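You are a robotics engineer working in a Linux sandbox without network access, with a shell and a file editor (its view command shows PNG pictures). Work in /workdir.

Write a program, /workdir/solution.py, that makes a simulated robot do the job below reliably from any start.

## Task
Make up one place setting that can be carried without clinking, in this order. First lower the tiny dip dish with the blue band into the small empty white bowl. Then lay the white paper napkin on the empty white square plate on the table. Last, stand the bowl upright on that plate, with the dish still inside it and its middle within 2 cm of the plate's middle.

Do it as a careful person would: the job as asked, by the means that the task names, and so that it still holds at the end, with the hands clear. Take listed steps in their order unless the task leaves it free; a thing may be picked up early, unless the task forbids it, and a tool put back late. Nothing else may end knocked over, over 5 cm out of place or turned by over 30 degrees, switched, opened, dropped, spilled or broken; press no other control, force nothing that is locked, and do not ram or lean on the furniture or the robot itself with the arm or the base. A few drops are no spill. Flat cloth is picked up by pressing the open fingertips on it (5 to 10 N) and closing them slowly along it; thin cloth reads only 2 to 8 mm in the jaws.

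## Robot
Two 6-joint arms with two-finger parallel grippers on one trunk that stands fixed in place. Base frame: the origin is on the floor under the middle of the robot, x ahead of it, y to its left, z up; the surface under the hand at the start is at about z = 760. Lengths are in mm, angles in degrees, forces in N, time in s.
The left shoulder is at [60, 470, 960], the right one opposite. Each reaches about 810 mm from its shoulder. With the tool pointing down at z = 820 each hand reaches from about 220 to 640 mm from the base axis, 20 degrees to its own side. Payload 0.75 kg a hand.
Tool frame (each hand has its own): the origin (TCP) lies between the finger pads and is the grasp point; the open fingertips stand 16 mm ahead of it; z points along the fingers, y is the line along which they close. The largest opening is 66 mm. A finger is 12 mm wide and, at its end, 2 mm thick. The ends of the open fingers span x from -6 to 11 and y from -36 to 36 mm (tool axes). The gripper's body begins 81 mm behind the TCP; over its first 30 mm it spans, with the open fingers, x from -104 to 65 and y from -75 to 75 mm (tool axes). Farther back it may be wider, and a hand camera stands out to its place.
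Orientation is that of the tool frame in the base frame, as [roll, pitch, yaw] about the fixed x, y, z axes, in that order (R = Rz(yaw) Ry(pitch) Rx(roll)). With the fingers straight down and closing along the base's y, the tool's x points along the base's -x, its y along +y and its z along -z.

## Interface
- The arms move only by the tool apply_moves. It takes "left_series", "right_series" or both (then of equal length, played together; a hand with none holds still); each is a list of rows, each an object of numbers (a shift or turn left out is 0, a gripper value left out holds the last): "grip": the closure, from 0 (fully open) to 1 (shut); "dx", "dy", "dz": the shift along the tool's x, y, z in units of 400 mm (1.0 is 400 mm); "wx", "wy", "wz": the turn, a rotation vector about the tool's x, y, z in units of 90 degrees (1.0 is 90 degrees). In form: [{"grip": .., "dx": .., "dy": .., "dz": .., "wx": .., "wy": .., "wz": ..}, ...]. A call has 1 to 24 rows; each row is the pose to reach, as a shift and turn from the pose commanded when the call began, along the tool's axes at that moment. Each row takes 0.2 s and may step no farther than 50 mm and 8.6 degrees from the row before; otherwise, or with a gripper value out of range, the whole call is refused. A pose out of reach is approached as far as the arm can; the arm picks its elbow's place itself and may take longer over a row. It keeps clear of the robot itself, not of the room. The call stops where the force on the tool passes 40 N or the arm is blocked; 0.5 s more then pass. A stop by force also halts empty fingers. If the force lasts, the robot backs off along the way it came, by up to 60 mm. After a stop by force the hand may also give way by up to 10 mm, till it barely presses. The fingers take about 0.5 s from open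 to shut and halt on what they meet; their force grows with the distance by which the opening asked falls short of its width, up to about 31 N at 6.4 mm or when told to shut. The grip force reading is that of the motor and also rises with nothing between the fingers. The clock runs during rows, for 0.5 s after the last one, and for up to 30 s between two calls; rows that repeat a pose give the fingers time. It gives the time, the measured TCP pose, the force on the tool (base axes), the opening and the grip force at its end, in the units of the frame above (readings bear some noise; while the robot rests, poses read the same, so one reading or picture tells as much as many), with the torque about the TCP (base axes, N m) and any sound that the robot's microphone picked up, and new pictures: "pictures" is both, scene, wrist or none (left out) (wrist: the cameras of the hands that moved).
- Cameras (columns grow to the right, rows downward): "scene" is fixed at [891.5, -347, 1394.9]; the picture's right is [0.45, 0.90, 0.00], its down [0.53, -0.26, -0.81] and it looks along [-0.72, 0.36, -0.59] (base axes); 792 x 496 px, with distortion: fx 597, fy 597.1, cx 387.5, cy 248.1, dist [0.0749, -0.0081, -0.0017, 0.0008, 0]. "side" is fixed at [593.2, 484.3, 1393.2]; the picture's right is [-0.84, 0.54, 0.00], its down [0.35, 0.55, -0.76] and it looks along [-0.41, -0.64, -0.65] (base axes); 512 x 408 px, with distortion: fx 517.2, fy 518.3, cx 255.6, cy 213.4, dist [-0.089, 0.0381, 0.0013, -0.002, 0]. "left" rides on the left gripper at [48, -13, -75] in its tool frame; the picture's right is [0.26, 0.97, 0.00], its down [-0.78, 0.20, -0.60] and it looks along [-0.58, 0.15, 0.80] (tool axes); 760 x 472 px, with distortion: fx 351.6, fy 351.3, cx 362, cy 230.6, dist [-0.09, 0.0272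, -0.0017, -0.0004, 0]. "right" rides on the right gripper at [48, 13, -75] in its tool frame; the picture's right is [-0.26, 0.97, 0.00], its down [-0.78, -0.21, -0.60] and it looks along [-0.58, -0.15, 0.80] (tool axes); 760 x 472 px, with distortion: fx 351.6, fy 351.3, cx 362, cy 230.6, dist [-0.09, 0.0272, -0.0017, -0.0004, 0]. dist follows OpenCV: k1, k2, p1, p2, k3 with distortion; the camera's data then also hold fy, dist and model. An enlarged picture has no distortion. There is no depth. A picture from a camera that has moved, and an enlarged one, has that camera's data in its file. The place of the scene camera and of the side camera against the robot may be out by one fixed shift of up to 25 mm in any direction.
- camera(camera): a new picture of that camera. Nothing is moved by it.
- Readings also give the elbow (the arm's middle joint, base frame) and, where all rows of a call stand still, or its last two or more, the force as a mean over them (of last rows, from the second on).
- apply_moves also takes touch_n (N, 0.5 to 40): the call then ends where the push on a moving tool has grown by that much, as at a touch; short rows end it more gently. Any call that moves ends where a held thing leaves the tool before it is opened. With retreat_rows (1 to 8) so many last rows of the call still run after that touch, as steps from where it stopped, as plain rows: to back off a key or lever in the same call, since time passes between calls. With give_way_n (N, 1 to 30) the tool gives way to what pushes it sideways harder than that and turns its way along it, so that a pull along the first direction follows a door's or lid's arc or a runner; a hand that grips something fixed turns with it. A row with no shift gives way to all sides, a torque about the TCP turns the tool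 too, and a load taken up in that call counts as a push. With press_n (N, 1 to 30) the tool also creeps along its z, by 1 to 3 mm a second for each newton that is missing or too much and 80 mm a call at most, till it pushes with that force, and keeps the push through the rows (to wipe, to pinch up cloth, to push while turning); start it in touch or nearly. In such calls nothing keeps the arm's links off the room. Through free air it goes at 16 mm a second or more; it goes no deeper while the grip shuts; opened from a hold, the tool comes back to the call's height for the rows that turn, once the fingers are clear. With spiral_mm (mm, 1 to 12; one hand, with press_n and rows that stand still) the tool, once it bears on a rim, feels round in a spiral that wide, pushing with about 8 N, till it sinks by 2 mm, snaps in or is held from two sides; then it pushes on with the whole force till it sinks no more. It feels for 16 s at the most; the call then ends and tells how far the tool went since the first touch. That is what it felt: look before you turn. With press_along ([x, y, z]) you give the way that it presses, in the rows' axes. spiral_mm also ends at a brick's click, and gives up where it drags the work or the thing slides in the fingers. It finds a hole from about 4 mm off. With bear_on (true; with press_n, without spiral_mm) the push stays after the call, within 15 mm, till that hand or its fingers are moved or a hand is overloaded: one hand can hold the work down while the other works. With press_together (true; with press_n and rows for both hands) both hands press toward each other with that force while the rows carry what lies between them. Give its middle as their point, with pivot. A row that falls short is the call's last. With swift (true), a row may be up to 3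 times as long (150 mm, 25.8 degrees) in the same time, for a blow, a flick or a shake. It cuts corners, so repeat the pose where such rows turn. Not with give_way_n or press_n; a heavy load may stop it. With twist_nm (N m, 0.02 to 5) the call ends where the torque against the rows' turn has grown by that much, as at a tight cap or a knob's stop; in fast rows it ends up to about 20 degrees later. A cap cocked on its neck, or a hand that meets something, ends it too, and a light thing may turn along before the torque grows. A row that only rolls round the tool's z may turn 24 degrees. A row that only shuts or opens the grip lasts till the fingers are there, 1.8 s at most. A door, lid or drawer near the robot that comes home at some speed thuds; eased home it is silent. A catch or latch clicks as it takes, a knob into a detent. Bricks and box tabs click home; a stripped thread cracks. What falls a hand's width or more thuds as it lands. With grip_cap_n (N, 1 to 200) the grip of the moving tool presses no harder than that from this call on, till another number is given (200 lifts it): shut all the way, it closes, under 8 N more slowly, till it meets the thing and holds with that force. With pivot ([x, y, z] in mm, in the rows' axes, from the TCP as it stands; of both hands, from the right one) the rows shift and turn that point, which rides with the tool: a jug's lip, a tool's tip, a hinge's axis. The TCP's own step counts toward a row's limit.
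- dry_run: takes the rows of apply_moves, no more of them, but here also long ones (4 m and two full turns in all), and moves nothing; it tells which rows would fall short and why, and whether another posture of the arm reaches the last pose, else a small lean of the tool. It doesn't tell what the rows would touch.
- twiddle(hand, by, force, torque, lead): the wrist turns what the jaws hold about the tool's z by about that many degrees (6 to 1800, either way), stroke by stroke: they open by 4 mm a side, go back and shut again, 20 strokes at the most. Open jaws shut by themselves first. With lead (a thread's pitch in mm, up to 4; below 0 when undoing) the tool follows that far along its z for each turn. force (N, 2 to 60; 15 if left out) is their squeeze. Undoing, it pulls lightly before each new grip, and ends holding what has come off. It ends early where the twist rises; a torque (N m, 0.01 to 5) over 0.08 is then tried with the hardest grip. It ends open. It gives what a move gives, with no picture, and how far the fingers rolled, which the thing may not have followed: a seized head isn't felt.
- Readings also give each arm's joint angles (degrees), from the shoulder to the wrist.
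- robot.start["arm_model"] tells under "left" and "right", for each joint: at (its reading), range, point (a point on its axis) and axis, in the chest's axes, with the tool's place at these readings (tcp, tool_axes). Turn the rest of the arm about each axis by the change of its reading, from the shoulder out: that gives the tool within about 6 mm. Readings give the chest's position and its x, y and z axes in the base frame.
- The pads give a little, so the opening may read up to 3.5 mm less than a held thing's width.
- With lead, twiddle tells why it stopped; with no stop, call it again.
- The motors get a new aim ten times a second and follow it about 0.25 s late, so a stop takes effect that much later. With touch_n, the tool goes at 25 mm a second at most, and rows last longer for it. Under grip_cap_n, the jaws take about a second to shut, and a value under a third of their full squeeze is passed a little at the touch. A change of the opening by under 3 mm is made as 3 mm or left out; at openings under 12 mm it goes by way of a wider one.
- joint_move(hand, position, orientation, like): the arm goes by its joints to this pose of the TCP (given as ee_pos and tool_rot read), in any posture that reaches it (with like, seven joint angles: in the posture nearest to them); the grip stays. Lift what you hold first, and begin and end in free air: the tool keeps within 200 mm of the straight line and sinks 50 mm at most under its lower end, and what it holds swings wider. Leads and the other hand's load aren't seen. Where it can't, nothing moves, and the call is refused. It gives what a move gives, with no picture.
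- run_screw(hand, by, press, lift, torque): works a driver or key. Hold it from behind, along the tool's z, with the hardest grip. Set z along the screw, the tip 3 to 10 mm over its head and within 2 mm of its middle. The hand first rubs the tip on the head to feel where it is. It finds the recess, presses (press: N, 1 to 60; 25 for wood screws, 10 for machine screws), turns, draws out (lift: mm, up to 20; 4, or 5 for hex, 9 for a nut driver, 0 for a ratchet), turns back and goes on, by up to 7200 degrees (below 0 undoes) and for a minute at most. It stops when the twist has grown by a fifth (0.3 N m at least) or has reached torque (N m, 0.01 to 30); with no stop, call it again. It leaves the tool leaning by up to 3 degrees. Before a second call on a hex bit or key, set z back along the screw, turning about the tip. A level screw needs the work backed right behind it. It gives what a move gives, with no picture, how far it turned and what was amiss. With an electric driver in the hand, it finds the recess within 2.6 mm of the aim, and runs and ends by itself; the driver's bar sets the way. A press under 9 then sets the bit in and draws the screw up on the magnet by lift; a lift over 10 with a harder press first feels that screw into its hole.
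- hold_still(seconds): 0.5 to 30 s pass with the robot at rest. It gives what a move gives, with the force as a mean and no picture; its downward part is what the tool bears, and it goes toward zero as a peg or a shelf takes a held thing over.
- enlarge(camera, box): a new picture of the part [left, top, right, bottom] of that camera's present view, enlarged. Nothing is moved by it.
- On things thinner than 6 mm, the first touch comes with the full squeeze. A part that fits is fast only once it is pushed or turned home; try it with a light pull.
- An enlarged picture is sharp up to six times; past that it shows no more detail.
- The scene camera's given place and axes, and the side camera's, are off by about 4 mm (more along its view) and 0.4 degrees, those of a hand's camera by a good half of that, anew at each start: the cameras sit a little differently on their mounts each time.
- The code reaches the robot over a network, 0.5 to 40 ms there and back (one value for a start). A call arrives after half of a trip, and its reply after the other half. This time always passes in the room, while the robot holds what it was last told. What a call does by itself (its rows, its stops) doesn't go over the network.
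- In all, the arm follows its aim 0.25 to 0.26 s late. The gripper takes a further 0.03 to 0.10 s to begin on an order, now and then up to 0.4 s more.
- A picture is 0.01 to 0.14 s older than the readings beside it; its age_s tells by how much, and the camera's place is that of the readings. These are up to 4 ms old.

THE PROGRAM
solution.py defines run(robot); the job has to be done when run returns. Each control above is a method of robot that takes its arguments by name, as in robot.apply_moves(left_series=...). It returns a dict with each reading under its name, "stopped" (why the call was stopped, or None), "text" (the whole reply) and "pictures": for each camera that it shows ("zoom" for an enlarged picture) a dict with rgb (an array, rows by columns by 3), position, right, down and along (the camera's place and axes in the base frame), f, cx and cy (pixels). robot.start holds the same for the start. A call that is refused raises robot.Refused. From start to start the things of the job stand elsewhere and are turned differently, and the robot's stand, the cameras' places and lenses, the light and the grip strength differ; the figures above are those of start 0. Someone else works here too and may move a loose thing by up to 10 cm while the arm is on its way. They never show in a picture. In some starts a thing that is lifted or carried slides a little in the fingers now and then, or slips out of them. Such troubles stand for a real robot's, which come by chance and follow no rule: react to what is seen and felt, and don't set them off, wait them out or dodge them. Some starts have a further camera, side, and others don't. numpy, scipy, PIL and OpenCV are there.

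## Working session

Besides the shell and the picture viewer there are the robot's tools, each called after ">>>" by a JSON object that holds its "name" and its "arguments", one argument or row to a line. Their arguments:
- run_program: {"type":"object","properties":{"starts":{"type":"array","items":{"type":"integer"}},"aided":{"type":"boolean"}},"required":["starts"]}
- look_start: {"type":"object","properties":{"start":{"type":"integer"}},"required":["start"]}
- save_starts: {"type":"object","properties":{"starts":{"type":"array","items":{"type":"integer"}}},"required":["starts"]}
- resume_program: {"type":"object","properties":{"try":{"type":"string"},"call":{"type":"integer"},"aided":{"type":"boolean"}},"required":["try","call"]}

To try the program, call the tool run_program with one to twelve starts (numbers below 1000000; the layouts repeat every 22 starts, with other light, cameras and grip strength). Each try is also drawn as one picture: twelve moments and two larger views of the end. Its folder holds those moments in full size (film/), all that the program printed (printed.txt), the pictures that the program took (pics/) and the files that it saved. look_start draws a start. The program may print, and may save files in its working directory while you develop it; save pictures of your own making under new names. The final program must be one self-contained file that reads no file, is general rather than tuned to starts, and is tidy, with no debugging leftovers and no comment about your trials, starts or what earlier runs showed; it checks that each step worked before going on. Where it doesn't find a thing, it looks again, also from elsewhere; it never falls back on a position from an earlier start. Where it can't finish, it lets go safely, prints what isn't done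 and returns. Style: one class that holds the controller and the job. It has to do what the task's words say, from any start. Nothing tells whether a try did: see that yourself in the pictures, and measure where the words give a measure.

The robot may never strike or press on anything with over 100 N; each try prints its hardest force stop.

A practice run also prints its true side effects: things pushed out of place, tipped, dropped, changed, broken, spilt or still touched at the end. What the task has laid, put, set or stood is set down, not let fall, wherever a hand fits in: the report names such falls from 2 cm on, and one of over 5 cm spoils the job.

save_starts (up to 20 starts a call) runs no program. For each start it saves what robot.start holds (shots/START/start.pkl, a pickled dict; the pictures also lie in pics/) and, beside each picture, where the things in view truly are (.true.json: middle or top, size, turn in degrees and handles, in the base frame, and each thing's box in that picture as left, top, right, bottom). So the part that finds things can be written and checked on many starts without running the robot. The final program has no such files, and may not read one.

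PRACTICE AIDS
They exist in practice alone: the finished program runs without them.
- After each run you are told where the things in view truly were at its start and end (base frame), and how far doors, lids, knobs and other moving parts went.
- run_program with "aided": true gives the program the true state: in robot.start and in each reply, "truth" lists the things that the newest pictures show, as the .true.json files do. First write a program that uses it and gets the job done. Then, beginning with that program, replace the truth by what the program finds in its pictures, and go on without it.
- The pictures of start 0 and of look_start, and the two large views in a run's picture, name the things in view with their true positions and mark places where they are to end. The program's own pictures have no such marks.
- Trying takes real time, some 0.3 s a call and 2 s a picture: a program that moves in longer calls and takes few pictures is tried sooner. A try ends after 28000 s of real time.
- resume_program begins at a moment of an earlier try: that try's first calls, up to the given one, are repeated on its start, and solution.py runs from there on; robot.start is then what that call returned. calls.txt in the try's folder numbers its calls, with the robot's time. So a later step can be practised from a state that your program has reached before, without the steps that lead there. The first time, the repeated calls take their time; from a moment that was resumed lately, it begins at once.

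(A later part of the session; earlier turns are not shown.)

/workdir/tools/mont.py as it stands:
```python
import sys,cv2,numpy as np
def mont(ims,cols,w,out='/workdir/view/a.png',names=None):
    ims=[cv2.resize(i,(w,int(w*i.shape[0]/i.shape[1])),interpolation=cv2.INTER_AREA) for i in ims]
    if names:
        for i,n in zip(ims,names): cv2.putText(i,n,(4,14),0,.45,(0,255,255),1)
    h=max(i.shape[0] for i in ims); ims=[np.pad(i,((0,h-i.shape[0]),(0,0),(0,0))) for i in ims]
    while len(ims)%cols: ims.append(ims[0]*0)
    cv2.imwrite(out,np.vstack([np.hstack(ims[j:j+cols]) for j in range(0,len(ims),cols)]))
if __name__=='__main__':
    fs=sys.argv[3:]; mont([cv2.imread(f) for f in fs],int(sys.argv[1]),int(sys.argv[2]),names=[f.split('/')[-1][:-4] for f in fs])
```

```bash
cd /workdir && cat src/arm.py && cat src/dev.py && cat tools/sm
```

```text
# ---- The arms

SHOULDER = {"left": np.array([60.0, 470.0, 960.0]), "right": np.array([60.0, -470.0, 960.0])}
# The way along the tool's y in which its camera sees best.
CAMERA_SIDE = {"left": 1.0, "right": -1.0}
FULL_OPENING = 66.0
FINGERTIP = 16.0
WRIST_TO_TCP = 200.0
WRIST_REACH = 585.0
ROW_KEYS = ("dx", "dy", "dz", "wx", "wy", "wz")
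# Degrees by which each joint sags and by which friction holds it back; the shoulder's grow with the wrist's reach.
SAG = np.array([0.0, 0.0, 0.0, -0.3, 0.08, -0.08, 0.0])
FRICTION = np.array([0.15, 0.3, 0.0, 0.3, 0.16, 0.3, 0.15])
SAG_PER_MM = np.array([0, -0.003, 0, 0, 0, 0, 0])
FRICTION_PER_MM = np.array([0, 0.0019, 0, 0, 0, 0, 0])
# Degrees by which a held thing bends each joint, for each mm that the joint lowers the tool in a degree.
GIVE = {"dish": 0.015, "bowl": 0.04, "napkin": 0.0}


def swing(start, end):
    """The smallest rotation that takes one unit vector to another."""
    axis = np.cross(start, end)
    return turn(unit(axis) * np.degrees(np.arctan2(np.linalg.norm(axis), start @ end)))


def twist(start, end):
    """Shift and turn from one pose to another, in base axes."""
    return np.r_[end[0] - start[0], turn_vector(end[1] @ start[1].T)]


def moved(pose, change):
    return pose[0] + change[:3], turn(change[3:]) @ pose[1]


def tool_axes(hand, heading, tilt):
    """Fingers down, closing along a heading and pointing that way by tilt."""
    z = heading * np.sin(np.radians(tilt)) - UP * np.cos(np.radians(tilt))
    y = CAMERA_SIDE[hand] * unit(heading - z * (heading @ z))
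    return np.c_[np.cross(y, z), y, z]


def unrolled(hand, position, z):
    """Tool axes with the fingers along z and the wrist's last joint in the middle of its range."""
    x = -unit(level(position - SHOULDER[hand]))
    return swing(-UP, z) @ np.c_[x, np.cross(-UP, x), -UP]


def path(hand, start, end, step):
    """Poses along a straight line; the wrist rolls the way that keeps it within its range."""
    first, last = (turn_vector(unrolled(hand, p, axes[:, 2]).T @ axes)[2] for p, axes in (start, end))
    change = twist(start, end)
    count = int(max(np.linalg.norm(change[:3]) / step,
                    max(np.linalg.norm(change[3:]), abs(last - first)) / min(7.5, 1 + step / 4))) + 1
    poses = []
    for share in np.arange(1, count + 1) / count:
        position = start[0] + change[:3] * share
        z = unit(start[1][:, 2] * (1 - share) + end[1][:, 2] * share)
        poses.append((position, unrolled(hand, position, z) @ turn(UP * (first + (last - first) * share))))
    return poses


def kinematics(model, joints):
    """The tool's pose at joint angles, and its shift and turn for a degree of each joint."""
    frame, shift, lines = np.eye(3), np.zeros(3), []
    for axis, point, change in zip(np.array(model["axis"]), np.array(model["point"]), joints - model["at"]):
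        lines.append((frame @ axis, frame @ point + shift))
        spin = turn(axis * change)
        frame, shift = frame @ spin, shift + frame @ (point - spin @ point)
    tcp = frame @ model["tcp"] + shift
    slopes = np.array([np.r_[np.radians(np.cross(axis, tcp - point)), axis] for axis, point in lines]).T
    return (tcp, frame), slopes


def joints_after(model, joints, change):
    """The joint angles at which the tool is shifted and turned by a small change."""
    goal = moved(kinematics(model, joints)[0], change)
    for _ in range(3):
        pose, slopes = kinematics(model, joints)
        joints = joints + np.linalg.solve(slopes.T @ slopes + 1e-3 * np.eye(len(joints)), slopes.T @ twist(pose, goal))
    return joints


def within_reach(hand, position, axes):
    """The position, drawn towards the shoulder as far as the arm's length demands."""
    wrist = position - axes[:, 2] * WRIST_TO_TCP - SHOULDER[hand]
    excess = np.linalg.norm(wrist[:2]) - np.sqrt(max(WRIST_REACH ** 2 - wrist[2] ** 2, 0))
    return position - unit(level(wrist)) * max(excess, 0)


import pickle, time, functools
np.set_printoptions(precision=1,suppress=True,linewidth=220)
NM={'dish':'dip dish','bowl':'small bowl','plate':'plate at the table edge','napkin':'paper napkin'}
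LOG=open('log.txt','w'); MOV=open('mov.txt','w')
def log(*a): print(*a,file=LOG,flush=True)
NOSIDE=False
class Spy:
    def __init__(s,robot):
        s.r=robot; s.start=robot.start; s.Refused=robot.Refused; s.truth={}; s.upd(robot.start); s.n=0; s.t=0
        if NOSIDE: s.start=dict(s.start,pictures={k:v for k,v in s.start['pictures'].items() if k!='side'})
    def upd(s,rep):
        for t in rep.get('truth') or []: s.truth[t['name']]=t
    def __getattr__(s,name):
        def call(**kw):
            rep=getattr(s.r,name)(**kw); s.upd(rep); s.n+=1; s.t=rep.get('t',s.t)
            if rep.get('stopped') and 'as much as was asked' not in rep['stopped']: log('   STOP',s.n,rep['stopped'][:150])
            for l in rep['text'].split('\n'):
                if 'sound' in l or 'heard' in l or 'microphone' in l: log('   SOUND',s.n,l[:120])
            return rep
        return call
    def tr(s,k):
        t=s.truth.get(NM[k])
        if not t: return ''
        if k=='napkin': return f"T:{np.array(t['centre']).astype(int)} top {t.get('top_z')} open {t.get('lies_open')}"
        return f"T:{k} {np.array(t['centre']).astype(int)} tilt {t.get('tilt')}"
COUNT=[0]; CUR=[None]
def keep(cam,tag,*things):
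    COUNT[0]+=1; name='%02d_%s'%(COUNT[0],tag); s=CUR[0]
    im=cam['rgb'][:,:,::-1].copy()
    for f in things:
        for p,h,u in zip(f['pixels'],f['hits'],usable(cam,f['pixels'])):
            if u: cv2.circle(im,(int(p[0]*8),int(p[1]*8)),10,(0,int(255*h),int(255*(1-h))),-1,cv2.LINE_AA,3)
    cv2.imwrite(name+'.jpg',im)
    c={k:v for k,v in cam.items() if k not in('smooth','gx','gy','edges','free','rgb','blue')}
    pickle.dump(dict(cam=c,png=cv2.imencode('.jpg',cam['rgb'],[1,97])[1],free=np.packbits(cam['free']),truth=dict(s.robot.truth),things=[{k:v for k,v in t.items() if k!='cam'} for t in things],pose=s.pose(),opening=s.opening(),hand=s.hand,place=dict(s.place)),open(name+'.pkl','wb'))
    return name
FITS=[]
_fit=fit
def fit(cam,*a,**k):
    f=_fit(cam,*a,**k); FITS.append((cam,f)); return f
def flush():
    groups={}
    for cam,f in FITS: groups.setdefault((id(cam['rgb']),f['kind']),[]).append((cam,f))
    FITS.clear()
    for (_,kind),g in groups.items():
        cam,f=max(g,key=lambda cf:cf[1].get('b',cf[1]['score'])); s=CUR[0]
        name=keep(cam,cam.get('name','h')+'_'+kind,f)
        log(f"   {name} b{f.get('b',0):.2f} s{f['score']:.2f} v{f['shown']:.2f}",f['middle'],'lean %.1f'%lean_of(f['axes']),s.robot.tr(kind))
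_belief=belief
def belief(cam,f,e):
    f['b']=_belief(cam,f,e); return f['b']
_paper=paper_on
def paper_on(cam,plate):
    r=_paper(cam,plate); log('   paper',r[0]-plate['middle'],'size %.2f'%r[1],CUR[0].robot.tr('napkin'),CUR[0].robot.tr('plate')); return r
class Dev(PlaceSetting):
    def picture(s,name=None):
        flush(); cam=PlaceSetting.picture(s,name); cam['name']=name or s.hand[0]; return cam
    def setback(s,what,*lost):
        flush(); log('!!!! SETBACK',what[:110],lost,'w',s.opening(),'gf',s.readings[s.hand+'_gripper_force'],s.pose()[0]); return PlaceSetting.setback(s,what,*lost)
    def follow(s,goals,**k):
        q0=s.joints(); PlaceSetting.follow(s,goals,**k); e=twist((goals[-1][0],goals[-1][1]),s.pose())
        print(s.robot.n,s.hand[0],s.held and s.held['kind'],k.get('step',35),int(k.get('free',True)),int(s.anchored[s.hand]),'D%d'%apart(s.pose()[0],SHOULDER[s.hand]),'dq2 %.1f'%(s.joints()-q0)[1],'err %.1f %.1f %.1f'%(e[:3]@unit(level(s.pose()[0]-SHOULDER[s.hand])),e[:3]@np.cross(UP,unit(level(s.pose()[0]-SHOULDER[s.hand]))),e[2]),'ms %.2f %.2f'%(s.more_sag[s.hand][1],s.more_friction[s.hand][1]),file=MOV,flush=True)
    def grip(s,*a,**k):
        PlaceSetting.grip(s,*a,**k)
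        if a[0]==16 and s.opening()>6: log('!!!! SETBACK thick %.1f'%s.opening())
    def play(s,*a,**k):
        flush(); return PlaceSetting.play(s,*a,**k)
def traced(name):
    inner=getattr(PlaceSetting,name)
    def call(s,*a,**k):
        flush(); arg=' '.join(x if isinstance(x,str) else x['kind'] if isinstance(x,dict) else '' for x in a)
        if name in('nest_dish','lay_napkin','stand_bowl','recover','set_aside','take','take_napkin','lower_dish','lower_bowl','spread','survey','release'): log(f'[{s.robot.n} t{s.robot.t:.0f}] {s.hand} {name} {arg}')
        r=inner(s,*a,**k)
        if name in('touch_down','rim_in_fingers') and r is not None: log('   ',name,np.array(r,float),'w',s.opening())
        if name=='look_at_held': log('    held',s.held['middle'],100*s.held['upright'],'gf',s.readings[s.hand+'_gripper_force'])
        if name=='has_moved' and r: flush(); log('    MOVED',arg,s.place[a[0]])
        if name=='take_napkin': log('    napkin w',s.opening())
        if name=='survey': flush(); log('   ',s.place)
        return r
    setattr(Dev,name,call)
for n in('nest_dish','lay_napkin','stand_bowl','recover','set_aside','take','take_napkin','lower_dish','lower_bowl','spread','survey','release','touch_down','rim_in_fingers','look_at_held','has_moved'): traced(n)
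def run(robot):
    s=CUR[0]=Dev(Spy(robot)); t=time.time(); log('MOUNT',{h:m['position']-[47.7,-12.7*CAMERA_SIDE[h],-75.3] for h,m in s.mount.items()})
    s.run(); flush(); log('END',s.done,s.robot.t,'real %.0f'%(time.time()-t))
    if 'plate' in s.place:
        cam=robot.start['pictures']['scene']; p=s.place['plate']; u,v=project(cam,p)[0]; w=150*cam['f']/np.linalg.norm(cam['position']-p); H,W=cam['rgb'].shape[:2]
        cv2.imwrite('end.jpg',s.robot.enlarge(camera='scene',box=[int(max(0,u-w)),int(max(0,v-w*.7)),int(min(W-1,u+w)),int(min(H-1,v+w*.6))])['pictures']['zoom']['rgb'][:,:,::-1])
        log('FINAL',*[s.robot.tr(k) for k in NM])
    s.use('left'); s.travel(np.array([250,330,1150.]),tool_axes('left',np.array([0,-1.,0]),0),66); s.move(np.array([250,330,1200.]),tool_axes('left',np.array([1.,0,0]),75))
#!/usr/bin/env python3
"""one-line-per-event summary of dev logs"""
import sys,re,glob
for d in sorted(sum([glob.glob(a) for a in sys.argv[1:]],[])):
    out=[]; last=''
    try: L=open(d+'/log.txt').read().split('\n')
    except OSError: print(d,'no log'); continue
    for i,l in enumerate(L):
        l=re.sub(r'\s+',' ',l).strip().replace('[ ','[')
        m=re.match(r'\[(\d+) t\d+\] (\w)\w+ (\w+) ?(.*)',l)
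        if m:
            n=m.group(3)
            if n in('take','take_napkin','level_dish','set_aside','survey'): out.append('%s:%s%s@%s'%(m.group(2),n.replace('take_napkin','take'),' '+m.group(4)[:1] if n.startswith('take') else '',m.group(1)))
        elif 'SETBACK' in l: out.append('!!'+l[13:70].replace('stopped in row','row'))
        elif 'SOUND' in l or 'MOVED' in l: out.append(l[:50] if 'SOUND' in l else 'MOVED')
        elif l.startswith('rim_in'): out.append('d%s'%re.findall(r'[\d.]+',l)[1].split('.')[0])
        elif l.startswith('touch_down'): out.append('td%.0f'%float(l.split()[1]))
        elif l.startswith('paper'): m=re.match(r'paper \[(\S+) (\S+) .*size (\S+)',l); out.append('paper(%s,%s,%s)'%m.groups())
        elif re.match(r'\d+_[lr]_dish',l) and i and re.search(r'_[lr]_bowl b0\.[4-9]',L[i-1]) and re.search(r' s0\.[5-9]',l): out.append('tilt'+re.search(r'lean (\d+)',l).group(1)+'/'+(re.search(r'tilt (\d+)',l) or ['','?'])[1])
        elif l.startswith('END'): out.append(l.replace('True','T').replace('False','F'))
        elif l.startswith('FINAL') and 'T:' in l: out.append(l.replace('T:','').replace('FINAL',''))
    print(d[5:],' '.join(out))
```

```bash
cd /workdir && sed -n 255,430p src/job.py
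```

```text
                    self.lost.remove(kind)
            if not self.lost:
                return
        self.met -= self.lost
        self.ruled_out.update({kind: [] for kind in self.lost})
        raise self.setback("found no " + " and no ".join(sorted(self.lost)))

    def sight(self, kind, reach, sure=None):
        """The thing as the hand's camera shows it within reach of its last place, or None.

        A rim that has to be level also tells the slant of the hand.
        """
        cam, guess, flat = self.picture(), self.standing(kind), kind == "napkin"
        may_lean = kind in RINGS and apart(guess, self.place["plate"]) < RADIUS["plate"] + RADIUS[kind] + 10
        if may_lean:
            things = spot_leaning(cam, kind, guess, reach)
        else:
            things = spot(cam, kind, guess, reach, 13, 0.5 if flat else 3.0, flat)
        if not things or things[0]["belief"] < (sure or SURE[kind]):
            return None
        thing = dict(things[0], cam=cam)
        if not flat and not may_lean and lean_of(thing["axes"]) < 8:
            fix, position = swing(thing["axes"][:, 2], UP), self.pose()[0]
            self.skew[self.hand] = fix @ self.skew[self.hand]
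            thing.update(middle=position + fix @ (thing["middle"] - position), axes=fix @ thing["axes"],
                         cam=turned(cam, fix, position))
        self.place[kind] = thing["middle"]
        return thing

    def find(self, kind):
        """Looks at a thing from above till it lies well in view."""
        higher = 0.0
        for _ in range(5):
            guess = self.standing(kind)
            heading = self.heading_at(guess)
            if kind in RINGS:
                axes = tool_axes(self.hand, heading, self.pinch_tilt(kind, guess))
                position = guess - heading * RADIUS[kind] - axes @ [-20, 0, 90]
            elif kind == "plate":
                axes = tool_axes(self.hand, heading, WALL)
                position = guess - heading * RADIUS["bowl"] - axes @ [-50, 0, 140]
            else:
                axes = tool_axes(self.hand, heading, 0)
                position = guess - axes @ [-30, 0, 115]
            self.travel(position + UP * higher, axes, FULL_OPENING)
            thing = self.sight(kind, 140)
            if thing is None and higher:
                break
            if thing and not higher and apart(thing["middle"], guess) < 45:
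                self.met.add(kind)
                self.stood.append(thing["middle"])
                return thing
            higher = 0.0 if thing else 110.0
        self.ruled_out[kind].append(self.place[kind])
        self.skew[self.hand] = np.eye(3)
        raise self.setback(f"the {kind} is not where it was thought to be", kind)

    def mark(self, kind):
        """Notes where the fixed cameras show a thing, whose place the hand has just seen."""
        self.marks = {}
        for name in self.fixed:
            things = spot(self.picture(name), kind, self.standing(kind), 60, 30, 1.0)
            if things and things[0]["belief"] > 0.45:
                self.marks[name] = things[0]["middle"]

    def has_moved(self, kind):
        """Whether the fixed cameras show the marked thing elsewhere; its place then follows."""
        for name, middle in self.marks.items():
            cam = self.picture(name)
            things = spot(cam, kind, middle, 130, 8, 1.0)
            if things and things[0]["belief"] > 0.4:
                shift = level(onto_level(cam, project(cam, things[0]["middle"]), middle[2])[0] - middle)
                if np.linalg.norm(shift) < 7:
                    return False
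                self.place[kind] = self.place[kind] + shift
                self.marks = {other: place + shift for other, place in self.marks.items()}
                return True
        return False

    def look_at_held(self, over_goal=False):
        """Measures how the dish or the bowl sits in the fingers. Returns the picture without it.

        One that hangs loose is not carried any farther; over its goal it may still be lowered.
        """
        cam, (position, axes), kind = self.picture(), self.pose(), self.held["kind"]
        side, radius = CAMERA_SIDE[self.hand], RADIUS[kind] - 1.5
        square = axes @ turn([side * WALL, 0, 0]) @ np.diag([1.0, -1.0, -1.0])
        before = swing(square[:, 2], axes @ self.held["upright"]) @ square
        guesses = [(self.held_place(), before)] + [
            (position + axes @ [x, 0, z] - side * radius * frame[:, 1], frame)
            for frame in (square, before) for x in (-6, 6) for z in (-9, -4, 1, 6, 11)]
        thing = max((fit(cam, kind, *guess, (8, 2, 6), (3, 8), span=4) for guess in guesses),
                    key=lambda thing: thing["score"] - np.linalg.norm(thing["middle"] - self.held_place()) / 100)
        if self.opening() < 0.8:
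            raise self.setback(f"the {kind} has left the fingers")
        depth = self.rim_in_fingers(thing)[1]
        if thing["score"] > 0.45 and depth > SAFE_DEPTH:
            self.held.update(middle=axes.T @ (thing["middle"] - position), upright=axes.T @ thing["axes"][:, 2],
                             depth=depth)
        elif not over_goal:
            raise self.setback(f"the {kind} hangs loose in the fingers")
        return hide(cam, [vessel_solid(thing)])

    def rim_in_fingers(self, vessel):
        """How far a rim lies to one side of the middle between the fingers, and how deep behind their tips."""
        position, axes = self.pose()
        rim = (vessel["middle"] + np.mean(outline(vessel["kind"], 360)[0], 0) @ vessel["axes"].T - position) @ axes
        nearest = rim[np.argmin(np.linalg.norm(rim[:, :2], axis=1))]
        return np.linalg.norm(nearest[:2]), FINGERTIP - nearest[2]

    # ---- Choosing hands and places

    def distance(self, hand, kind):
        return apart(self.place[kind], SHOULDER[hand])

    def strain(self, hand, thing, goal):
        """By how much taking a thing to another would overstretch an arm."""
        return max(self.distance(hand, thing) - TAKE_REACH, self.distance(hand, goal) - PUT_REACH)

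    def heading_at(self, point):
        """The way that the hand faces at a point.

        Where the arm has length to spare that is straight ahead, which keeps the hand's back off the things beside it.
        """
        outwards = unit(level(point - SHOULDER[self.hand]))
        spare = np.clip((PUT_REACH - apart(point, SHOULDER[self.hand])) / 2, 0, 55)
        return turn(UP * np.clip(-np.degrees(np.arctan2(outwards[1], outwards[0])), -spare, spare)) @ outwards

    def tilt_to_reach(self, point):
        """How far the fingers have to point outwards for the arm to reach a point on the table."""
        excess = apart(point, SHOULDER[self.hand]) - (WRIST_REACH - 12)
        return float(np.degrees(np.arcsin(np.clip(excess / WRIST_TO_TCP, 0, 0.7))))

    def pinch_tilt(self, kind, middle):
        """The fingers lean as the wall does, and more where the arm's length asks for it."""
        return max(WALL, self.tilt_to_reach(middle - unit(level(middle - SHOULDER[self.hand])) * RADIUS[kind]))

    def crowding(self, position, axes, opening, *but):
        """How far the hand at a pose would reach into the things, with a margin round them."""
        body = np.array([[x, y, -81] for x in (-104, -50, 0, 65) for y in (-75, 0, 75)]) @ axes.T + position
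        points = np.vstack([body, *finger_solids(position, axes, opening)])
        return max([0.0] + [np.minimum(RADIUS[kind] + 5 - np.linalg.norm((points - place)[:, :2], axis=1),
                                       place[2] + 4 - points[:, 2]).max()
                            for kind, place in self.place.items() if kind not in but])

    def free_spot(self, kind, near, hands):
        """A place for a thing on the clear part of the table between the others, in easy reach of the hands."""
        known = self.stood + list(self.place.values())
        clear = cv2.convexHull(np.array(known, np.float32)[:, :2].copy())
        but = (kind, "dish") if kind == "bowl" and self.done[0] else (kind,)

        def cost(point):
            outside = -cv2.pointPolygonTest(clear, tuple(map(float, point[:2])), True)
            stretch = max(apart(point, SHOULDER[hand]) for hand in hands) - (PUT_REACH - 25)
            overlap = max(RADIUS[kind] + RADIUS[other] + (45 if other == "bowl" else 25) - apart(point, place)
                          for other, place in self.place.items() if other not in but)
            return apart(point, near) + 10 * max(outside, 0) + 8 * max(stretch, 0) + 15 * max(overlap, 0)

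        middle, offsets = np.r_[near[:2], TABLE + HEIGHT[kind]], np.arange(-220, 221, 10)
        return min((middle + [x, y, 0] for x in offsets for y in offsets), key=cost)

    def hand_for(self, thing, goal):
        """Takes up the hand that reaches both. Where none does, moves the bowl nearer and returns False."""
        best = min(SHOULDER, key=lambda hand: self.strain(hand, thing, goal))
        if self.strain(best, thing, goal) > 0 and "bowl" in (thing, goal):
            other = goal if thing == "bowl" else thing
            partner = min(SHOULDER, key=lambda hand: self.distance(hand, other))
            if self.distance(partner, "bowl") > (TAKE_REACH if thing == "bowl" else PUT_REACH):
                self.use(min(SHOULDER, key=lambda hand: self.distance(hand, "bowl")))
                self.take(self.find("bowl"))
                self.set_aside({self.hand, partner})
                return False
            best = partner
        self.use(best)
        return True
```

```bash
cd /workdir && tools/mk && echo built && ls runs | tail -5
```

```text
built
041_start220
041_start221
041_start222
042_start214
042_start215
```

>>> {"name": "run_program", "arguments": {
  "starts": [214,215,203,205,206,217,219,106],
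  "aided": true
}}

```text
start 214: the program ran to its end; ended at 145 s after 95 calls; force stops 0; side effects: none; picture: runs/043_start214/film.png
truly, at the start (base frame, mm): dip dish middle [601.0, 98.0, 775.0], turned 24.0 degrees; small bowl middle [445.0, 108.0, 788.0], turned -27.0 degrees; paper napkin middle [440.0, -290.0, 761.0], its own corners [[379.0, -255.0, 760.0], [399.0, -347.0, 760.0], [495.0, -329.0, 760.0], [477.0, -236.0, 761.0]], 100% lying open; plate at the table edge middle [386.0, -115.0, 770.0], turned 2.0 degrees; wrapper roller handle middle [308.0, 320.0, 817.0], turned to -0.0 degrees (shut 0.0, open 30.0); dough disc middle [462.0, 378.0, 765.0]; wrapper roller middle [291.0, 444.0, 780.0], turned to 0.0 degrees (shut 0.0, open 360.0); dough disc middle [397.0, 455.0, 765.0]
truly, at the end (base frame, mm): dip dish middle [375.0, -123.0, 797.0], turned 7.0 degrees; small bowl middle [375.0, -120.0, 797.0], turned -92.0 degrees; paper napkin middle [378.0, -111.0, 772.0], its own corners [[322.0, -80.0, 770.0], [335.0, -150.0, 789.0], [427.0, -156.0, 771.0], [418.0, -62.0, 778.0]], 91% lying open; plate at the table edge middle [374.0, -115.0, 770.0], turned 2.0 degrees; chopsticks middle [510.0, -610.0, 764.0], turned -2.0 degrees; wrapper roller handle middle [308.0, 320.0, 817.0], turned to -0.0 degrees (shut 0.0, open 30.0); teaspoon middle [550.0, -530.0, 767.0], turned -10.0 degrees; wrapper roller middle [291.0, 444.0, 780.0], turned to 0.0 degrees (shut 0.0, open 360.0)
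truly, parts that move: wrapper roller handle turns from 0 (shut) to 30 (open) degrees: -0 at the start, -0 to -0 on the way, -0 at the end; wrapper roller turns from 0 (shut) to 360 (open) degrees: 0 at the start, 0 to 0 on the way, 0 at the end; wrapper roller swivel turns from 0 (shut) to 360 (open) degrees: 0 at the start, 0 to 0 on the way, 0 at the end

start 215: the program ran to its end; ended at 181 s after 116 calls; force stops 0; side effects: none; picture: runs/043_start215/film.png
truly, at the start (base frame, mm): dip dish middle [554.0, -151.0, 775.0], turned -87.0 degrees; small bowl middle [499.0, 101.0, 788.0], turned 27.0 degrees; paper napkin middle [390.0, -340.0, 761.0], its own corners [[329.0, -305.0, 760.0], [349.0, -397.0, 760.0], [445.0, -379.0, 760.0], [427.0, -286.0, 761.0]], 100% lying open; plate at the table edge middle [311.0, -145.0, 770.0], turned 123.0 degrees; wrapper roller handle middle [259.0, 270.0, 817.0], turned to -0.0 degrees (shut 0.0, open 30.0); dough disc middle [412.0, 328.0, 765.0]; wrapper roller middle [241.0, 394.0, 780.0], turned to 0.0 degrees (shut 0.0, open 360.0); dough disc middle [347.0, 405.0, 765.0]
truly, at the end (base frame, mm): dip dish middle [308.0, -159.0, 800.0], turned -112.0 degrees; small bowl middle [300.0, -154.0, 797.0], turned -14.0 degrees; paper napkin middle [310.0, -153.0, 771.0], its own corners [[253.0, -155.0, 789.0], [289.0, -204.0, 789.0], [374.0, -170.0, 773.0], [322.0, -90.0, 772.0]], 92% lying open; plate at the table edge middle [302.0, -152.0, 770.0], turned 123.0 degrees; chopsticks middle [460.0, -660.0, 764.0], turned -2.0 degrees; teaspoon middle [500.0, -580.0, 767.0], turned -10.0 degrees; wrapper roller handle middle [259.0, 270.0, 817.0], turned to -0.0 degrees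 (shut 0.0, open 30.0); wrapper roller middle [241.0, 394.0, 780.0], turned to 0.0 degrees (shut 0.0, open 360.0); dough disc middle [347.0, 405.0, 765.0]
truly, parts that move: wrapper roller handle turns from 0 (shut) to 30 (open) degrees: -0 at the start, -0 to -0 on the way, -0 at the end; wrapper roller turns from 0 (shut) to 360 (open) degrees: 0 at the start, 0 to 0 on the way, 0 at the end; wrapper roller swivel turns from 0 (shut) to 360 (open) degrees: 0 at the start, 0 to 0 on the way, 0 at the end

start 203: the program ran to its end; ended at 201 s after 136 calls; force stops 0; side effects: none; picture: runs/043_start203/film.png
truly, at the start (base frame, mm): dip dish middle [589.0, -200.0, 775.0], turned -1.0 degrees; small bowl middle [417.0, 119.0, 788.0], turned -55.0 degrees; paper napkin middle [440.0, -390.0, 761.0], its own corners [[379.0, -355.0, 760.0], [399.0, -447.0, 760.0], [495.0, -429.0, 760.0], [477.0, -336.0, 761.0]], 100% lying open; plate at the table edge middle [363.0, -151.0, 770.0], turned -169.0 degrees; wrapper roller handle middle [309.0, 220.0, 817.0], turned to -0.0 degrees (shut 0.0, open 30.0); dough disc middle [462.0, 278.0, 765.0]; chopsticks middle [510.0, -710.0, 764.0], turned -2.0 degrees; wrapper roller middle [291.0, 344.0, 780.0], turned to 0.0 degrees (shut 0.0, open 360.0); dough disc middle [397.0, 355.0, 765.0]; small steel tray middle [510.0, -950.0, 784.0], turned -86.0 degrees; teaspoon middle [550.0, -630.0, 767.0], turned -10.0 degrees
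truly, at the end (base frame, mm): dip dish middle [351.0, -152.0, 795.0], turned -39.0 degrees; small bowl middle [351.0, -152.0, 797.0], turned -91.0 degrees; paper napkin middle [356.0, -145.0, 772.0], its own corners [[306.0, -112.0, 770.0], [320.0, -184.0, 792.0], [409.0, -184.0, 771.0], [390.0, -92.0, 775.0]], 88% lying open; plate at the table edge middle [348.0, -153.0, 770.0], turned -168.0 degrees; wrapper roller handle middle [309.0, 220.0, 817.0], turned to -0.0 degrees (shut 0.0, open 30.0); chopsticks middle [510.0, -710.0, 764.0], turned -2.0 degrees; wrapper roller middle [291.0, 344.0, 780.0], turned to 0.0 degrees (shut 0.0, open 360.0); teaspoon middle [550.0, -630.0, 767.0], turned -10.0 degrees; wrapper roller swivel middle [276.0, 479.0, 781.0], turned to 0.0 degrees (shut 0.0, open 360.0)
truly, parts that move: wrapper roller handle turns from 0 (shut) to 30 (open) degrees: -0 at the start, -0 to -0 on the way, -0 at the end; wrapper roller turns from 0 (shut) to 360 (open) degrees: 0 at the start, 0 to 0 on the way, 0 at the end; wrapper roller swivel turns from 0 (shut) to 360 (open) degrees: 0 at the start, 0 to 0 on the way, 0 at the end
Setback: stopped in row 6 (right hand): the held thing left the tool; the commanded pose is now the measured one

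start 205: the program ran to its end; ended at 188 s after 114 calls; force stops 0; side effects: none; picture: runs/043_start205/film.png
truly, at the start (base frame, mm): dip dish middle [512.0, -120.0, 775.0], turned 138.0 degrees; small bowl middle [390.0, 131.0, 788.0], turned -135.0 degrees; paper napkin middle [390.0, -340.0, 761.0], its own corners [[329.0, -305.0, 760.0], [349.0, -397.0, 760.0], [445.0, -379.0, 760.0], [427.0, -286.0, 761.0]], 100% lying open; plate at the table edge middle [308.0, -102.0, 770.0], turned 65.0 degrees; wrapper roller handle middle [259.0, 270.0, 817.0], turned to -0.0 degrees (shut 0.0, open 30.0); dough disc middle [412.0, 328.0, 765.0]; wrapper roller middle [241.0, 394.0, 780.0], turned to 0.0 degrees (shut 0.0, open 360.0); dough disc middle [347.0, 405.0, 765.0]
truly, at the end (base frame, mm): dip dish middle [308.0, -116.0, 795.0], turned 133.0 degrees; small bowl middle [307.0, -116.0, 797.0], turned -174.0 degrees; paper napkin middle [304.0, -105.0, 772.0], its own corners [[250.0, -140.0, 773.0], [314.0, -157.0, 787.0], [366.0, -82.0, 772.0], [279.0, -47.0, 782.0]], 90% lying open; plate at the table edge middle [303.0, -115.0, 770.0], turned 64.0 degrees; chopsticks middle [460.0, -660.0, 764.0], turned -2.0 degrees; teaspoon middle [500.0, -580.0, 767.0], turned -10.0 degrees; wrapper roller handle middle [259.0, 270.0, 817.0], turned to -0.0 degrees (shut 0.0, open 30.0); wrapper roller middle [241.0, 394.0, 780.0], turned to 0.0 degrees (shut 0.0, open 360.0)
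truly, parts that move: wrapper roller handle turns from 0 (shut) to 30 (open) degrees: -0 at the start, -0 to -0 on the way, -0 at the end; wrapper roller turns from 0 (shut) to 360 (open) degrees: 0 at the start, 0 to 0 on the way, 0 at the end; wrapper roller swivel turns from 0 (shut) to 360 (open) degrees: 0 at the start, 0 to 0 on the way, 0 at the end

start 206: the program ran to its end; ended at 154 s after 96 calls; force stops 0; side effects: none; picture: runs/043_start206/film.png
truly, at the start (base frame, mm): dip dish middle [531.0, 22.0, 775.0], turned 41.0 degrees; small bowl middle [388.0, 74.0, 788.0], turned -25.0 degrees; paper napkin middle [390.0, -340.0, 761.0], its own corners [[329.0, -305.0, 760.0], [349.0, -397.0, 760.0], [445.0, -379.0, 760.0], [427.0, -286.0, 761.0]], 100% lying open; plate at the table edge middle [345.0, -145.0, 770.0], turned 179.0 degrees; wrapper roller handle middle [259.0, 270.0, 817.0], turned to -0.0 degrees (shut 0.0, open 30.0); dough disc middle [412.0, 328.0, 765.0]; wrapper roller middle [241.0, 394.0, 780.0], turned to 0.0 degrees (shut 0.0, open 360.0); dough disc middle [347.0, 405.0, 765.0]
truly, at the end (base frame, mm): dip dish middle [350.0, -149.0, 797.0], turned 11.0 degrees; small bowl middle [348.0, -151.0, 797.0], turned -128.0 degrees; paper napkin middle [349.0, -134.0, 771.0], its own corners [[311.0, -189.0, 781.0], [392.0, -180.0, 786.0], [396.0, -87.0, 775.0], [303.0, -95.0, 772.0]], 98% lying open; plate at the table edge middle [346.0, -150.0, 770.0], turned 179.0 degrees; chopsticks middle [460.0, -660.0, 764.0], turned -2.0 degrees; wrapper roller handle middle [259.0, 270.0, 817.0], turned to -0.0 degrees (shut 0.0, open 30.0); teaspoon middle [500.0, -580.0, 767.0], turned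 -10.0 degrees; wrapper roller middle [241.0, 394.0, 780.0], turned to 0.0 degrees (shut 0.0, open 360.0); dough disc middle [347.0, 405.0, 765.0]
truly, parts that move: wrapper roller handle turns from 0 (shut) to 30 (open) degrees: -0 at the start, -0 to -0 on the way, -0 at the end; wrapper roller turns from 0 (shut) to 360 (open) degrees: 0 at the start, 0 to 0 on the way, 0 at the end; wrapper roller swivel turns from 0 (shut) to 360 (open) degrees: 0 at the start, 0 to 0 on the way, 0 at the end

start 217: the program ran to its end; ended at 168 s after 113 calls; force stops 0; side effects: none; picture: runs/043_start217/film.png
truly, at the start (base frame, mm): dip dish middle [557.0, 16.0, 775.0], turned 35.0 degrees; small bowl middle [289.0, 0.0, 788.0], turned 69.0 degrees; paper napkin middle [390.0, -340.0, 761.0], its own corners [[329.0, -305.0, 760.0], [349.0, -397.0, 760.0], [445.0, -379.0, 760.0], [427.0, -286.0, 761.0]], 100% lying open; plate at the table edge middle [336.0, -177.0, 770.0], turned -1.0 degrees; finished dumpling wrapper middle [373.0, 745.0, 774.0], its own corners [[346.0, 773.0, 776.0], [345.0, 718.0, 773.0], [404.0, 722.0, 776.0], [401.0, 773.0, 775.0]], 100% lying open; finished dumpling wrapper middle [336.0, 744.0, 770.0], its own corners [[308.0, 773.0, 770.0], [308.0, 717.0, 770.0], [365.0, 715.0, 770.0], [364.0, 772.0, 771.0]], 100% lying open; finished dumpling wrapper middle [331.0, 738.0, 769.0], its own corners [[302.0, 768.0, 769.0], [303.0, 710.0, 769.0], [361.0, 708.0, 770.0], [360.0, 767.0, 769.0]], 100% lying open; finished dumpling wrapper middle [329.0, 760.0, 772.0], its own corners [[298.0, 791.0, 770.0], [298.0, 730.0, 772.0], [361.0, 728.0, 771.0], [360.0, 790.0, 772.0]], 100% lying open; plate of wrappers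 middle [327.0, 754.0, 770.0], turned -88.0 degrees; finished dumpling wrapper middle [316.0, 781.0, 771.0], its own corners [[288.0, 810.0, 772.0], [285.0, 752.0, 770.0], [347.0, 756.0, 772.0], [346.0, 809.0, 771.0]], 100% lying open; finished dumpling wrapper middle [358.0, 801.0, 772.0], its own corners [[331.0, 831.0, 775.0], [331.0, 769.0, 770.0], [388.0, 776.0, 771.0], [388.0, 828.0, 779.0]], 100% lying open; dough piece middle [579.0, 749.0, 772.0]; dough piece middle [611.0, 681.0, 772.0]; dough piece middle [623.0, 646.0, 772.0]; dough piece middle [566.0, 497.0, 773.0]; dough piece middle [599.0, 532.0, 772.0]
truly, at the end (base frame, mm): dip dish middle [339.0, -189.0, 795.0], turned 118.0 degrees; small bowl middle [338.0, -188.0, 797.0], turned 120.0 degrees; paper napkin middle [338.0, -183.0, 771.0], its own corners [[307.0, -241.0, 778.0], [379.0, -229.0, 784.0], [382.0, -134.0, 774.0], [288.0, -144.0, 775.0]], 94% lying open; plate at the table edge middle [337.0, -191.0, 770.0], turned -1.0 degrees; chopsticks middle [460.0, -660.0, 764.0], turned -2.0 degrees; teaspoon middle [500.0, -580.0, 767.0], turned -10.0 degrees; wrapper roller handle middle [259.0, 270.0, 817.0], turned to -0.0 degrees (shut 0.0, open 30.0); wrapper roller middle [241.0, 394.0, 780.0], turned to 0.0 degrees (shut 0.0, open 360.0)
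truly, parts that move: wrapper roller turns from 0 (shut) to 360 (open) degrees: 0 at the start, 0 to 0 on the way, 0 at the end; wrapper roller handle turns from 0 (shut) to 30 (open) degrees: -0 at the start, -0 to -0 on the way, -0 at the end; wrapper roller swivel turns from 0 (shut) to 360 (open) degrees: 0 at the start, 0 to 0 on the way, 0 at the end
Setback: stopped in row 6 (left hand): the held thing left the tool; the commanded pose is now the measured one

start 219: the program ran to its end; ended at 185 s after 120 calls; force stops 0; side effects: none; picture: runs/043_start219/film.png
truly, at the start (base frame, mm): dip dish middle [601.0, -54.0, 775.0], turned -168.0 degrees; small bowl middle [365.0, 126.0, 788.0], turned -103.0 degrees; paper napkin middle [390.0, -340.0, 761.0], its own corners [[329.0, -305.0, 760.0], [349.0, -397.0, 760.0], [445.0, -379.0, 760.0], [427.0, -286.0, 761.0]], 100% lying open; plate at the table edge middle [337.0, -155.0, 770.0], turned -172.0 degrees; wrapper roller handle middle [258.0, 270.0, 817.0], turned to -0.0 degrees (shut 0.0, open 30.0); dough disc middle [412.0, 328.0, 765.0]; wrapper roller middle [241.0, 394.0, 780.0], turned to 0.0 degrees (shut 0.0, open 360.0); dough disc middle [347.0, 405.0, 765.0]
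truly, at the end (base frame, mm): dip dish middle [323.0, -155.0, 795.0], turned 167.0 degrees; small bowl middle [323.0, -155.0, 797.0], turned -142.0 degrees; paper napkin middle [329.0, -148.0, 772.0], its own corners [[278.0, -135.0, 799.0], [296.0, -189.0, 789.0], [383.0, -186.0, 771.0], [362.0, -94.0, 775.0]], 90% lying open; plate at the table edge middle [324.0, -156.0, 770.0], turned -171.0 degrees; chopsticks middle [460.0, -660.0, 764.0], turned -2.0 degrees; teaspoon middle [500.0, -580.0, 767.0], turned -10.0 degrees; wrapper roller handle middle [258.0, 270.0, 817.0], turned to -0.0 degrees (shut 0.0, open 30.0); wrapper roller middle [241.0, 394.0, 780.0], turned to 0.0 degrees (shut 0.0, open 360.0); dough disc middle [347.0, 405.0, 765.0]
truly, parts that move: wrapper roller handle turns from 0 (shut) to 30 (open) degrees: -0 at the start, -0 to -0 on the way, -0 at the end; wrapper roller turns from 0 (shut) to 360 (open) degrees: 0 at the start, 0 to 0 on the way, 0 at the end; wrapper roller swivel turns from 0 (shut) to 360 (open) degrees: 0 at the start, 0 to 0 on the way, 0 at the end

start 106: the program ran to its end; ended at 182 s after 125 calls; force stops 0; side effects: none; picture: runs/043_start106/film.png
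truly, at the start (base frame, mm): dip dish middle [525.0, 28.0, 775.0], turned 125.0 degrees; small bowl middle [269.0, 39.0, 788.0], turned -15.0 degrees; paper napkin middle [390.0, -340.0, 761.0], its own corners [[329.0, -305.0, 760.0], [349.0, -397.0, 760.0], [445.0, -379.0, 760.0], [427.0, -286.0, 761.0]], 100% lying open; plate at the table edge middle [318.0, -164.0, 770.0], turned 165.0 degrees; wrapper roller handle middle [259.0, 270.0, 817.0], turned to -0.0 degrees (shut 0.0, open 30.0); dough disc middle [412.0, 328.0, 765.0]; wrapper roller middle [241.0, 394.0, 780.0], turned to 0.0 degrees (shut 0.0, open 360.0)
truly, at the end (base frame, mm): dip dish middle [314.0, -181.0, 795.0], turned 92.0 degrees; small bowl middle [314.0, -181.0, 797.0], turned -63.0 degrees; paper napkin middle [315.0, -169.0, 772.0], its own corners [[269.0, -196.0, 769.0], [342.0, -215.0, 786.0], [366.0, -133.0, 773.0], [282.0, -132.0, 793.0]], 72% lying open; plate at the table edge middle [315.0, -179.0, 770.0], turned 165.0 degrees; chopsticks middle [460.0, -660.0, 764.0], turned -2.0 degrees; teaspoon middle [500.0, -580.0, 767.0], turned -10.0 degrees; wrapper roller handle middle [259.0, 270.0, 817.0], turned to -0.0 degrees (shut 0.0, open 30.0); wrapper roller middle [241.0, 394.0, 780.0], turned to 0.0 degrees (shut 0.0, open 360.0)
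truly, parts that move: wrapper roller handle turns from 0 (shut) to 30 (open) degrees: -0 at the start, -0 to -0 on the way, -0 at the end; wrapper roller turns from 0 (shut) to 360 (open) degrees: 0 at the start, 0 to 0 on the way, 0 at the end; wrapper roller swivel turns from 0 (shut) to 360 (open) degrees: 0 at the start, 0 to 0 on the way, 0 at the end
Setback: the bowl hangs loose in the fingers
```

```bash
cd /workdir && tools/sm 'runs/043*'; python3 tools/mont.py 4 400 runs/043*/end.jpg
```

```text
043_start106 r:survey@0 l:take d@12 d13 d13 d13 MOVED d13 MOVED d13 d13 tilt16/17 r:take n@49 td-4 td1 paper(5.4,11.2,0.80) tilt17/17 r:take b@77 d13 d16 !!the bowl hangs loose in the fingers () w 3.0 gf 33.2 [236 r:set_aside@85 td8 paper(4.9,11.7,0.79) tilt2/0 r:take b@99 d14 d15 d14 td-2 tilt1/0 END [T, T, T] 175.1 real 340  dish [314 -181 795] tilt 0 bowl [314 -181 797] tilt 0 plate [315 -179 770] tilt 0 [315 -169 772] top 793.0 open 0.72
043_start203 r:survey@0 l:take b@8 d14 d15 l:set_aside@18 td7 r:take d@31 d12 d13 !!row 6 (right hand): the held thing left the to r:take d@52 d11 d14 d12 d13 d13 tilt2/0 r:take n@83 td-3 td0 paper(11.8,10.6,0.80) tilt1/0 r:take b@111 d11 d12 d12 td3 tilt1/0 END [T, T, T] 194.0 real 393  dish [351 -152 795] tilt 0 bowl [351 -152 797] tilt 0 plate [348 -153 770] tilt 0 [356 -145 772] top 792.0 open 0.88
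043_start205 r:survey@0 l:take b@8 d13 d14 l:set_aside@16 td10 r:take d@29 d12 d13 d13 d15 d14 tilt1/2 r:take n@60 td-3 td-4 paper(1.9,17.4,0.77) tilt2/2 r:take b@88 d10 d12 d13 td1 tilt1/2 END [T, T, T] 180.5 real 380  dish [308 -116 795] tilt 2 bowl [307 -116 797] tilt 0 plate [303 -115 770] tilt 0 [304 -105 772] top 787.0 open 0.9
043_start206 r:survey@0 l:take d@12 d12 d13 d13 d11 d11 tilt12/13 r:take n@42 td-3 td-6 paper(3.,21.7,0.93) tilt11/13 r:take b@70 d13 d13 d13 td4 tilt8/9 END [T, T, T] 146.9 real 288  dish [350 -149 797] tilt 9 bowl [348 -151 797] tilt 0 plate [346 -150 770] tilt 0 [349 -134 771] top 786.0 open 0.98
043_start214 r:survey@0 l:take d@12 d14 d13 d12 d7 d7 tilt4/3 r:take n@42 td-3 td-4 paper(9.7,7.4,0.84) tilt3/3 r:take b@70 d10 d5 d8 td7 tilt12/12 END [T, T, T] 137.6 real 287  dish [375 -123 797] tilt 12 bowl [375 -120 797] tilt 0 plate [374 -115 770] tilt 0 [378 -111 772] top 789.0 open 0.91
043_start215 r:survey@0 l:take b@8 d12 d12 l:set_aside@17 td5 r:take d@30 d12 d11 d10 d8 d6 tilt3/0 r:take n@62 td-3 td-3 paper(16.6,5.1,0.77) tilt2/0 r:take b@91 d14 d18 d12 td3 tilt30/32 END [T, T, T] 174.1 real 359  dish [308 -159 800] tilt 32 bowl [300 -154 797] tilt 0 plate [302 -152 770] tilt 0 [310 -153 771] top 789.0 open 0.92
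043_start217 r:survey@0 l:take d@12 d12 !!row 6 (left hand): the held thing left the too l:take d@28 d11 d10 d9 d9 d9 tilt8/9 r:take n@57 td-2 td0 paper(0.8,11.2,0.92) tilt9/9 r:take b@85 d13 d6 d9 td-0 tilt3/3 END [T, T, T] 160.8 real 300  dish [339 -189 795] tilt 3 bowl [338 -188 797] tilt 0 plate [337 -191 770] tilt 0 [338 -183 771] top 784.0 open 0.94
043_start219 r:survey@0 l:take b@8 d12 d11 l:set_aside@17 td3 r:take d@30 d11 d11 d11 d11 d11 tilt2/1 r:take n@66 td2 td-3 paper(14.7,10.1,0.79) tilt0/1 r:take b@95 d12 d14 d15 td2 tilt1/0 END [T, T, T] 177.7 real 355  dish [323 -155 795] tilt 0 bowl [323 -155 797] tilt 0 plate [324 -156 770] tilt 0 [329 -148 772] top 799.0 open 0.9
```

View /workdir/view/a.png

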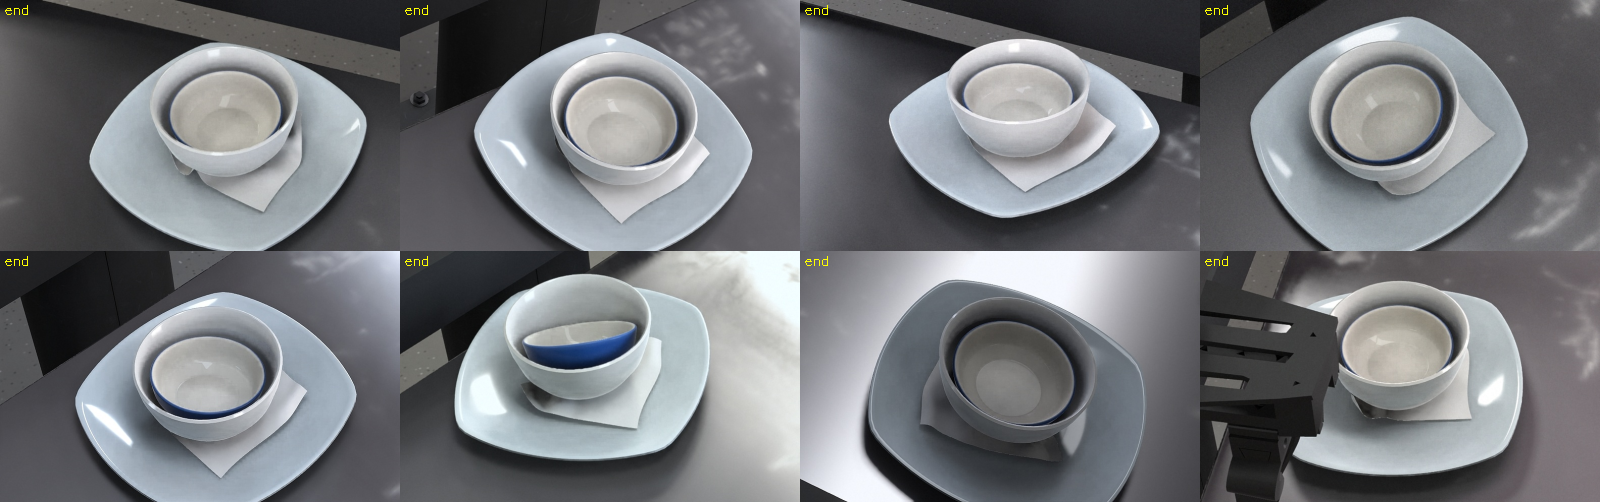

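```bash
cd /workdir && tools/mk final && python3 tools/lint.py; cp solution.py src/final_v7.py; cp src/job.py src/job_v7.py; cp src/vision.py src/vision_v7.py; wc -l solution.py; grep -n "open(\|pickle\|truth\|import " solution.py
```

```text
1247 lines; >120: []
1221     def run(self):
1245 def run(robot):
1246     PlaceSetting(robot).run()
1246 solution.py
6:import cv2
7:import numpy as np
8:from scipy.spatial.transform import Rotation
```

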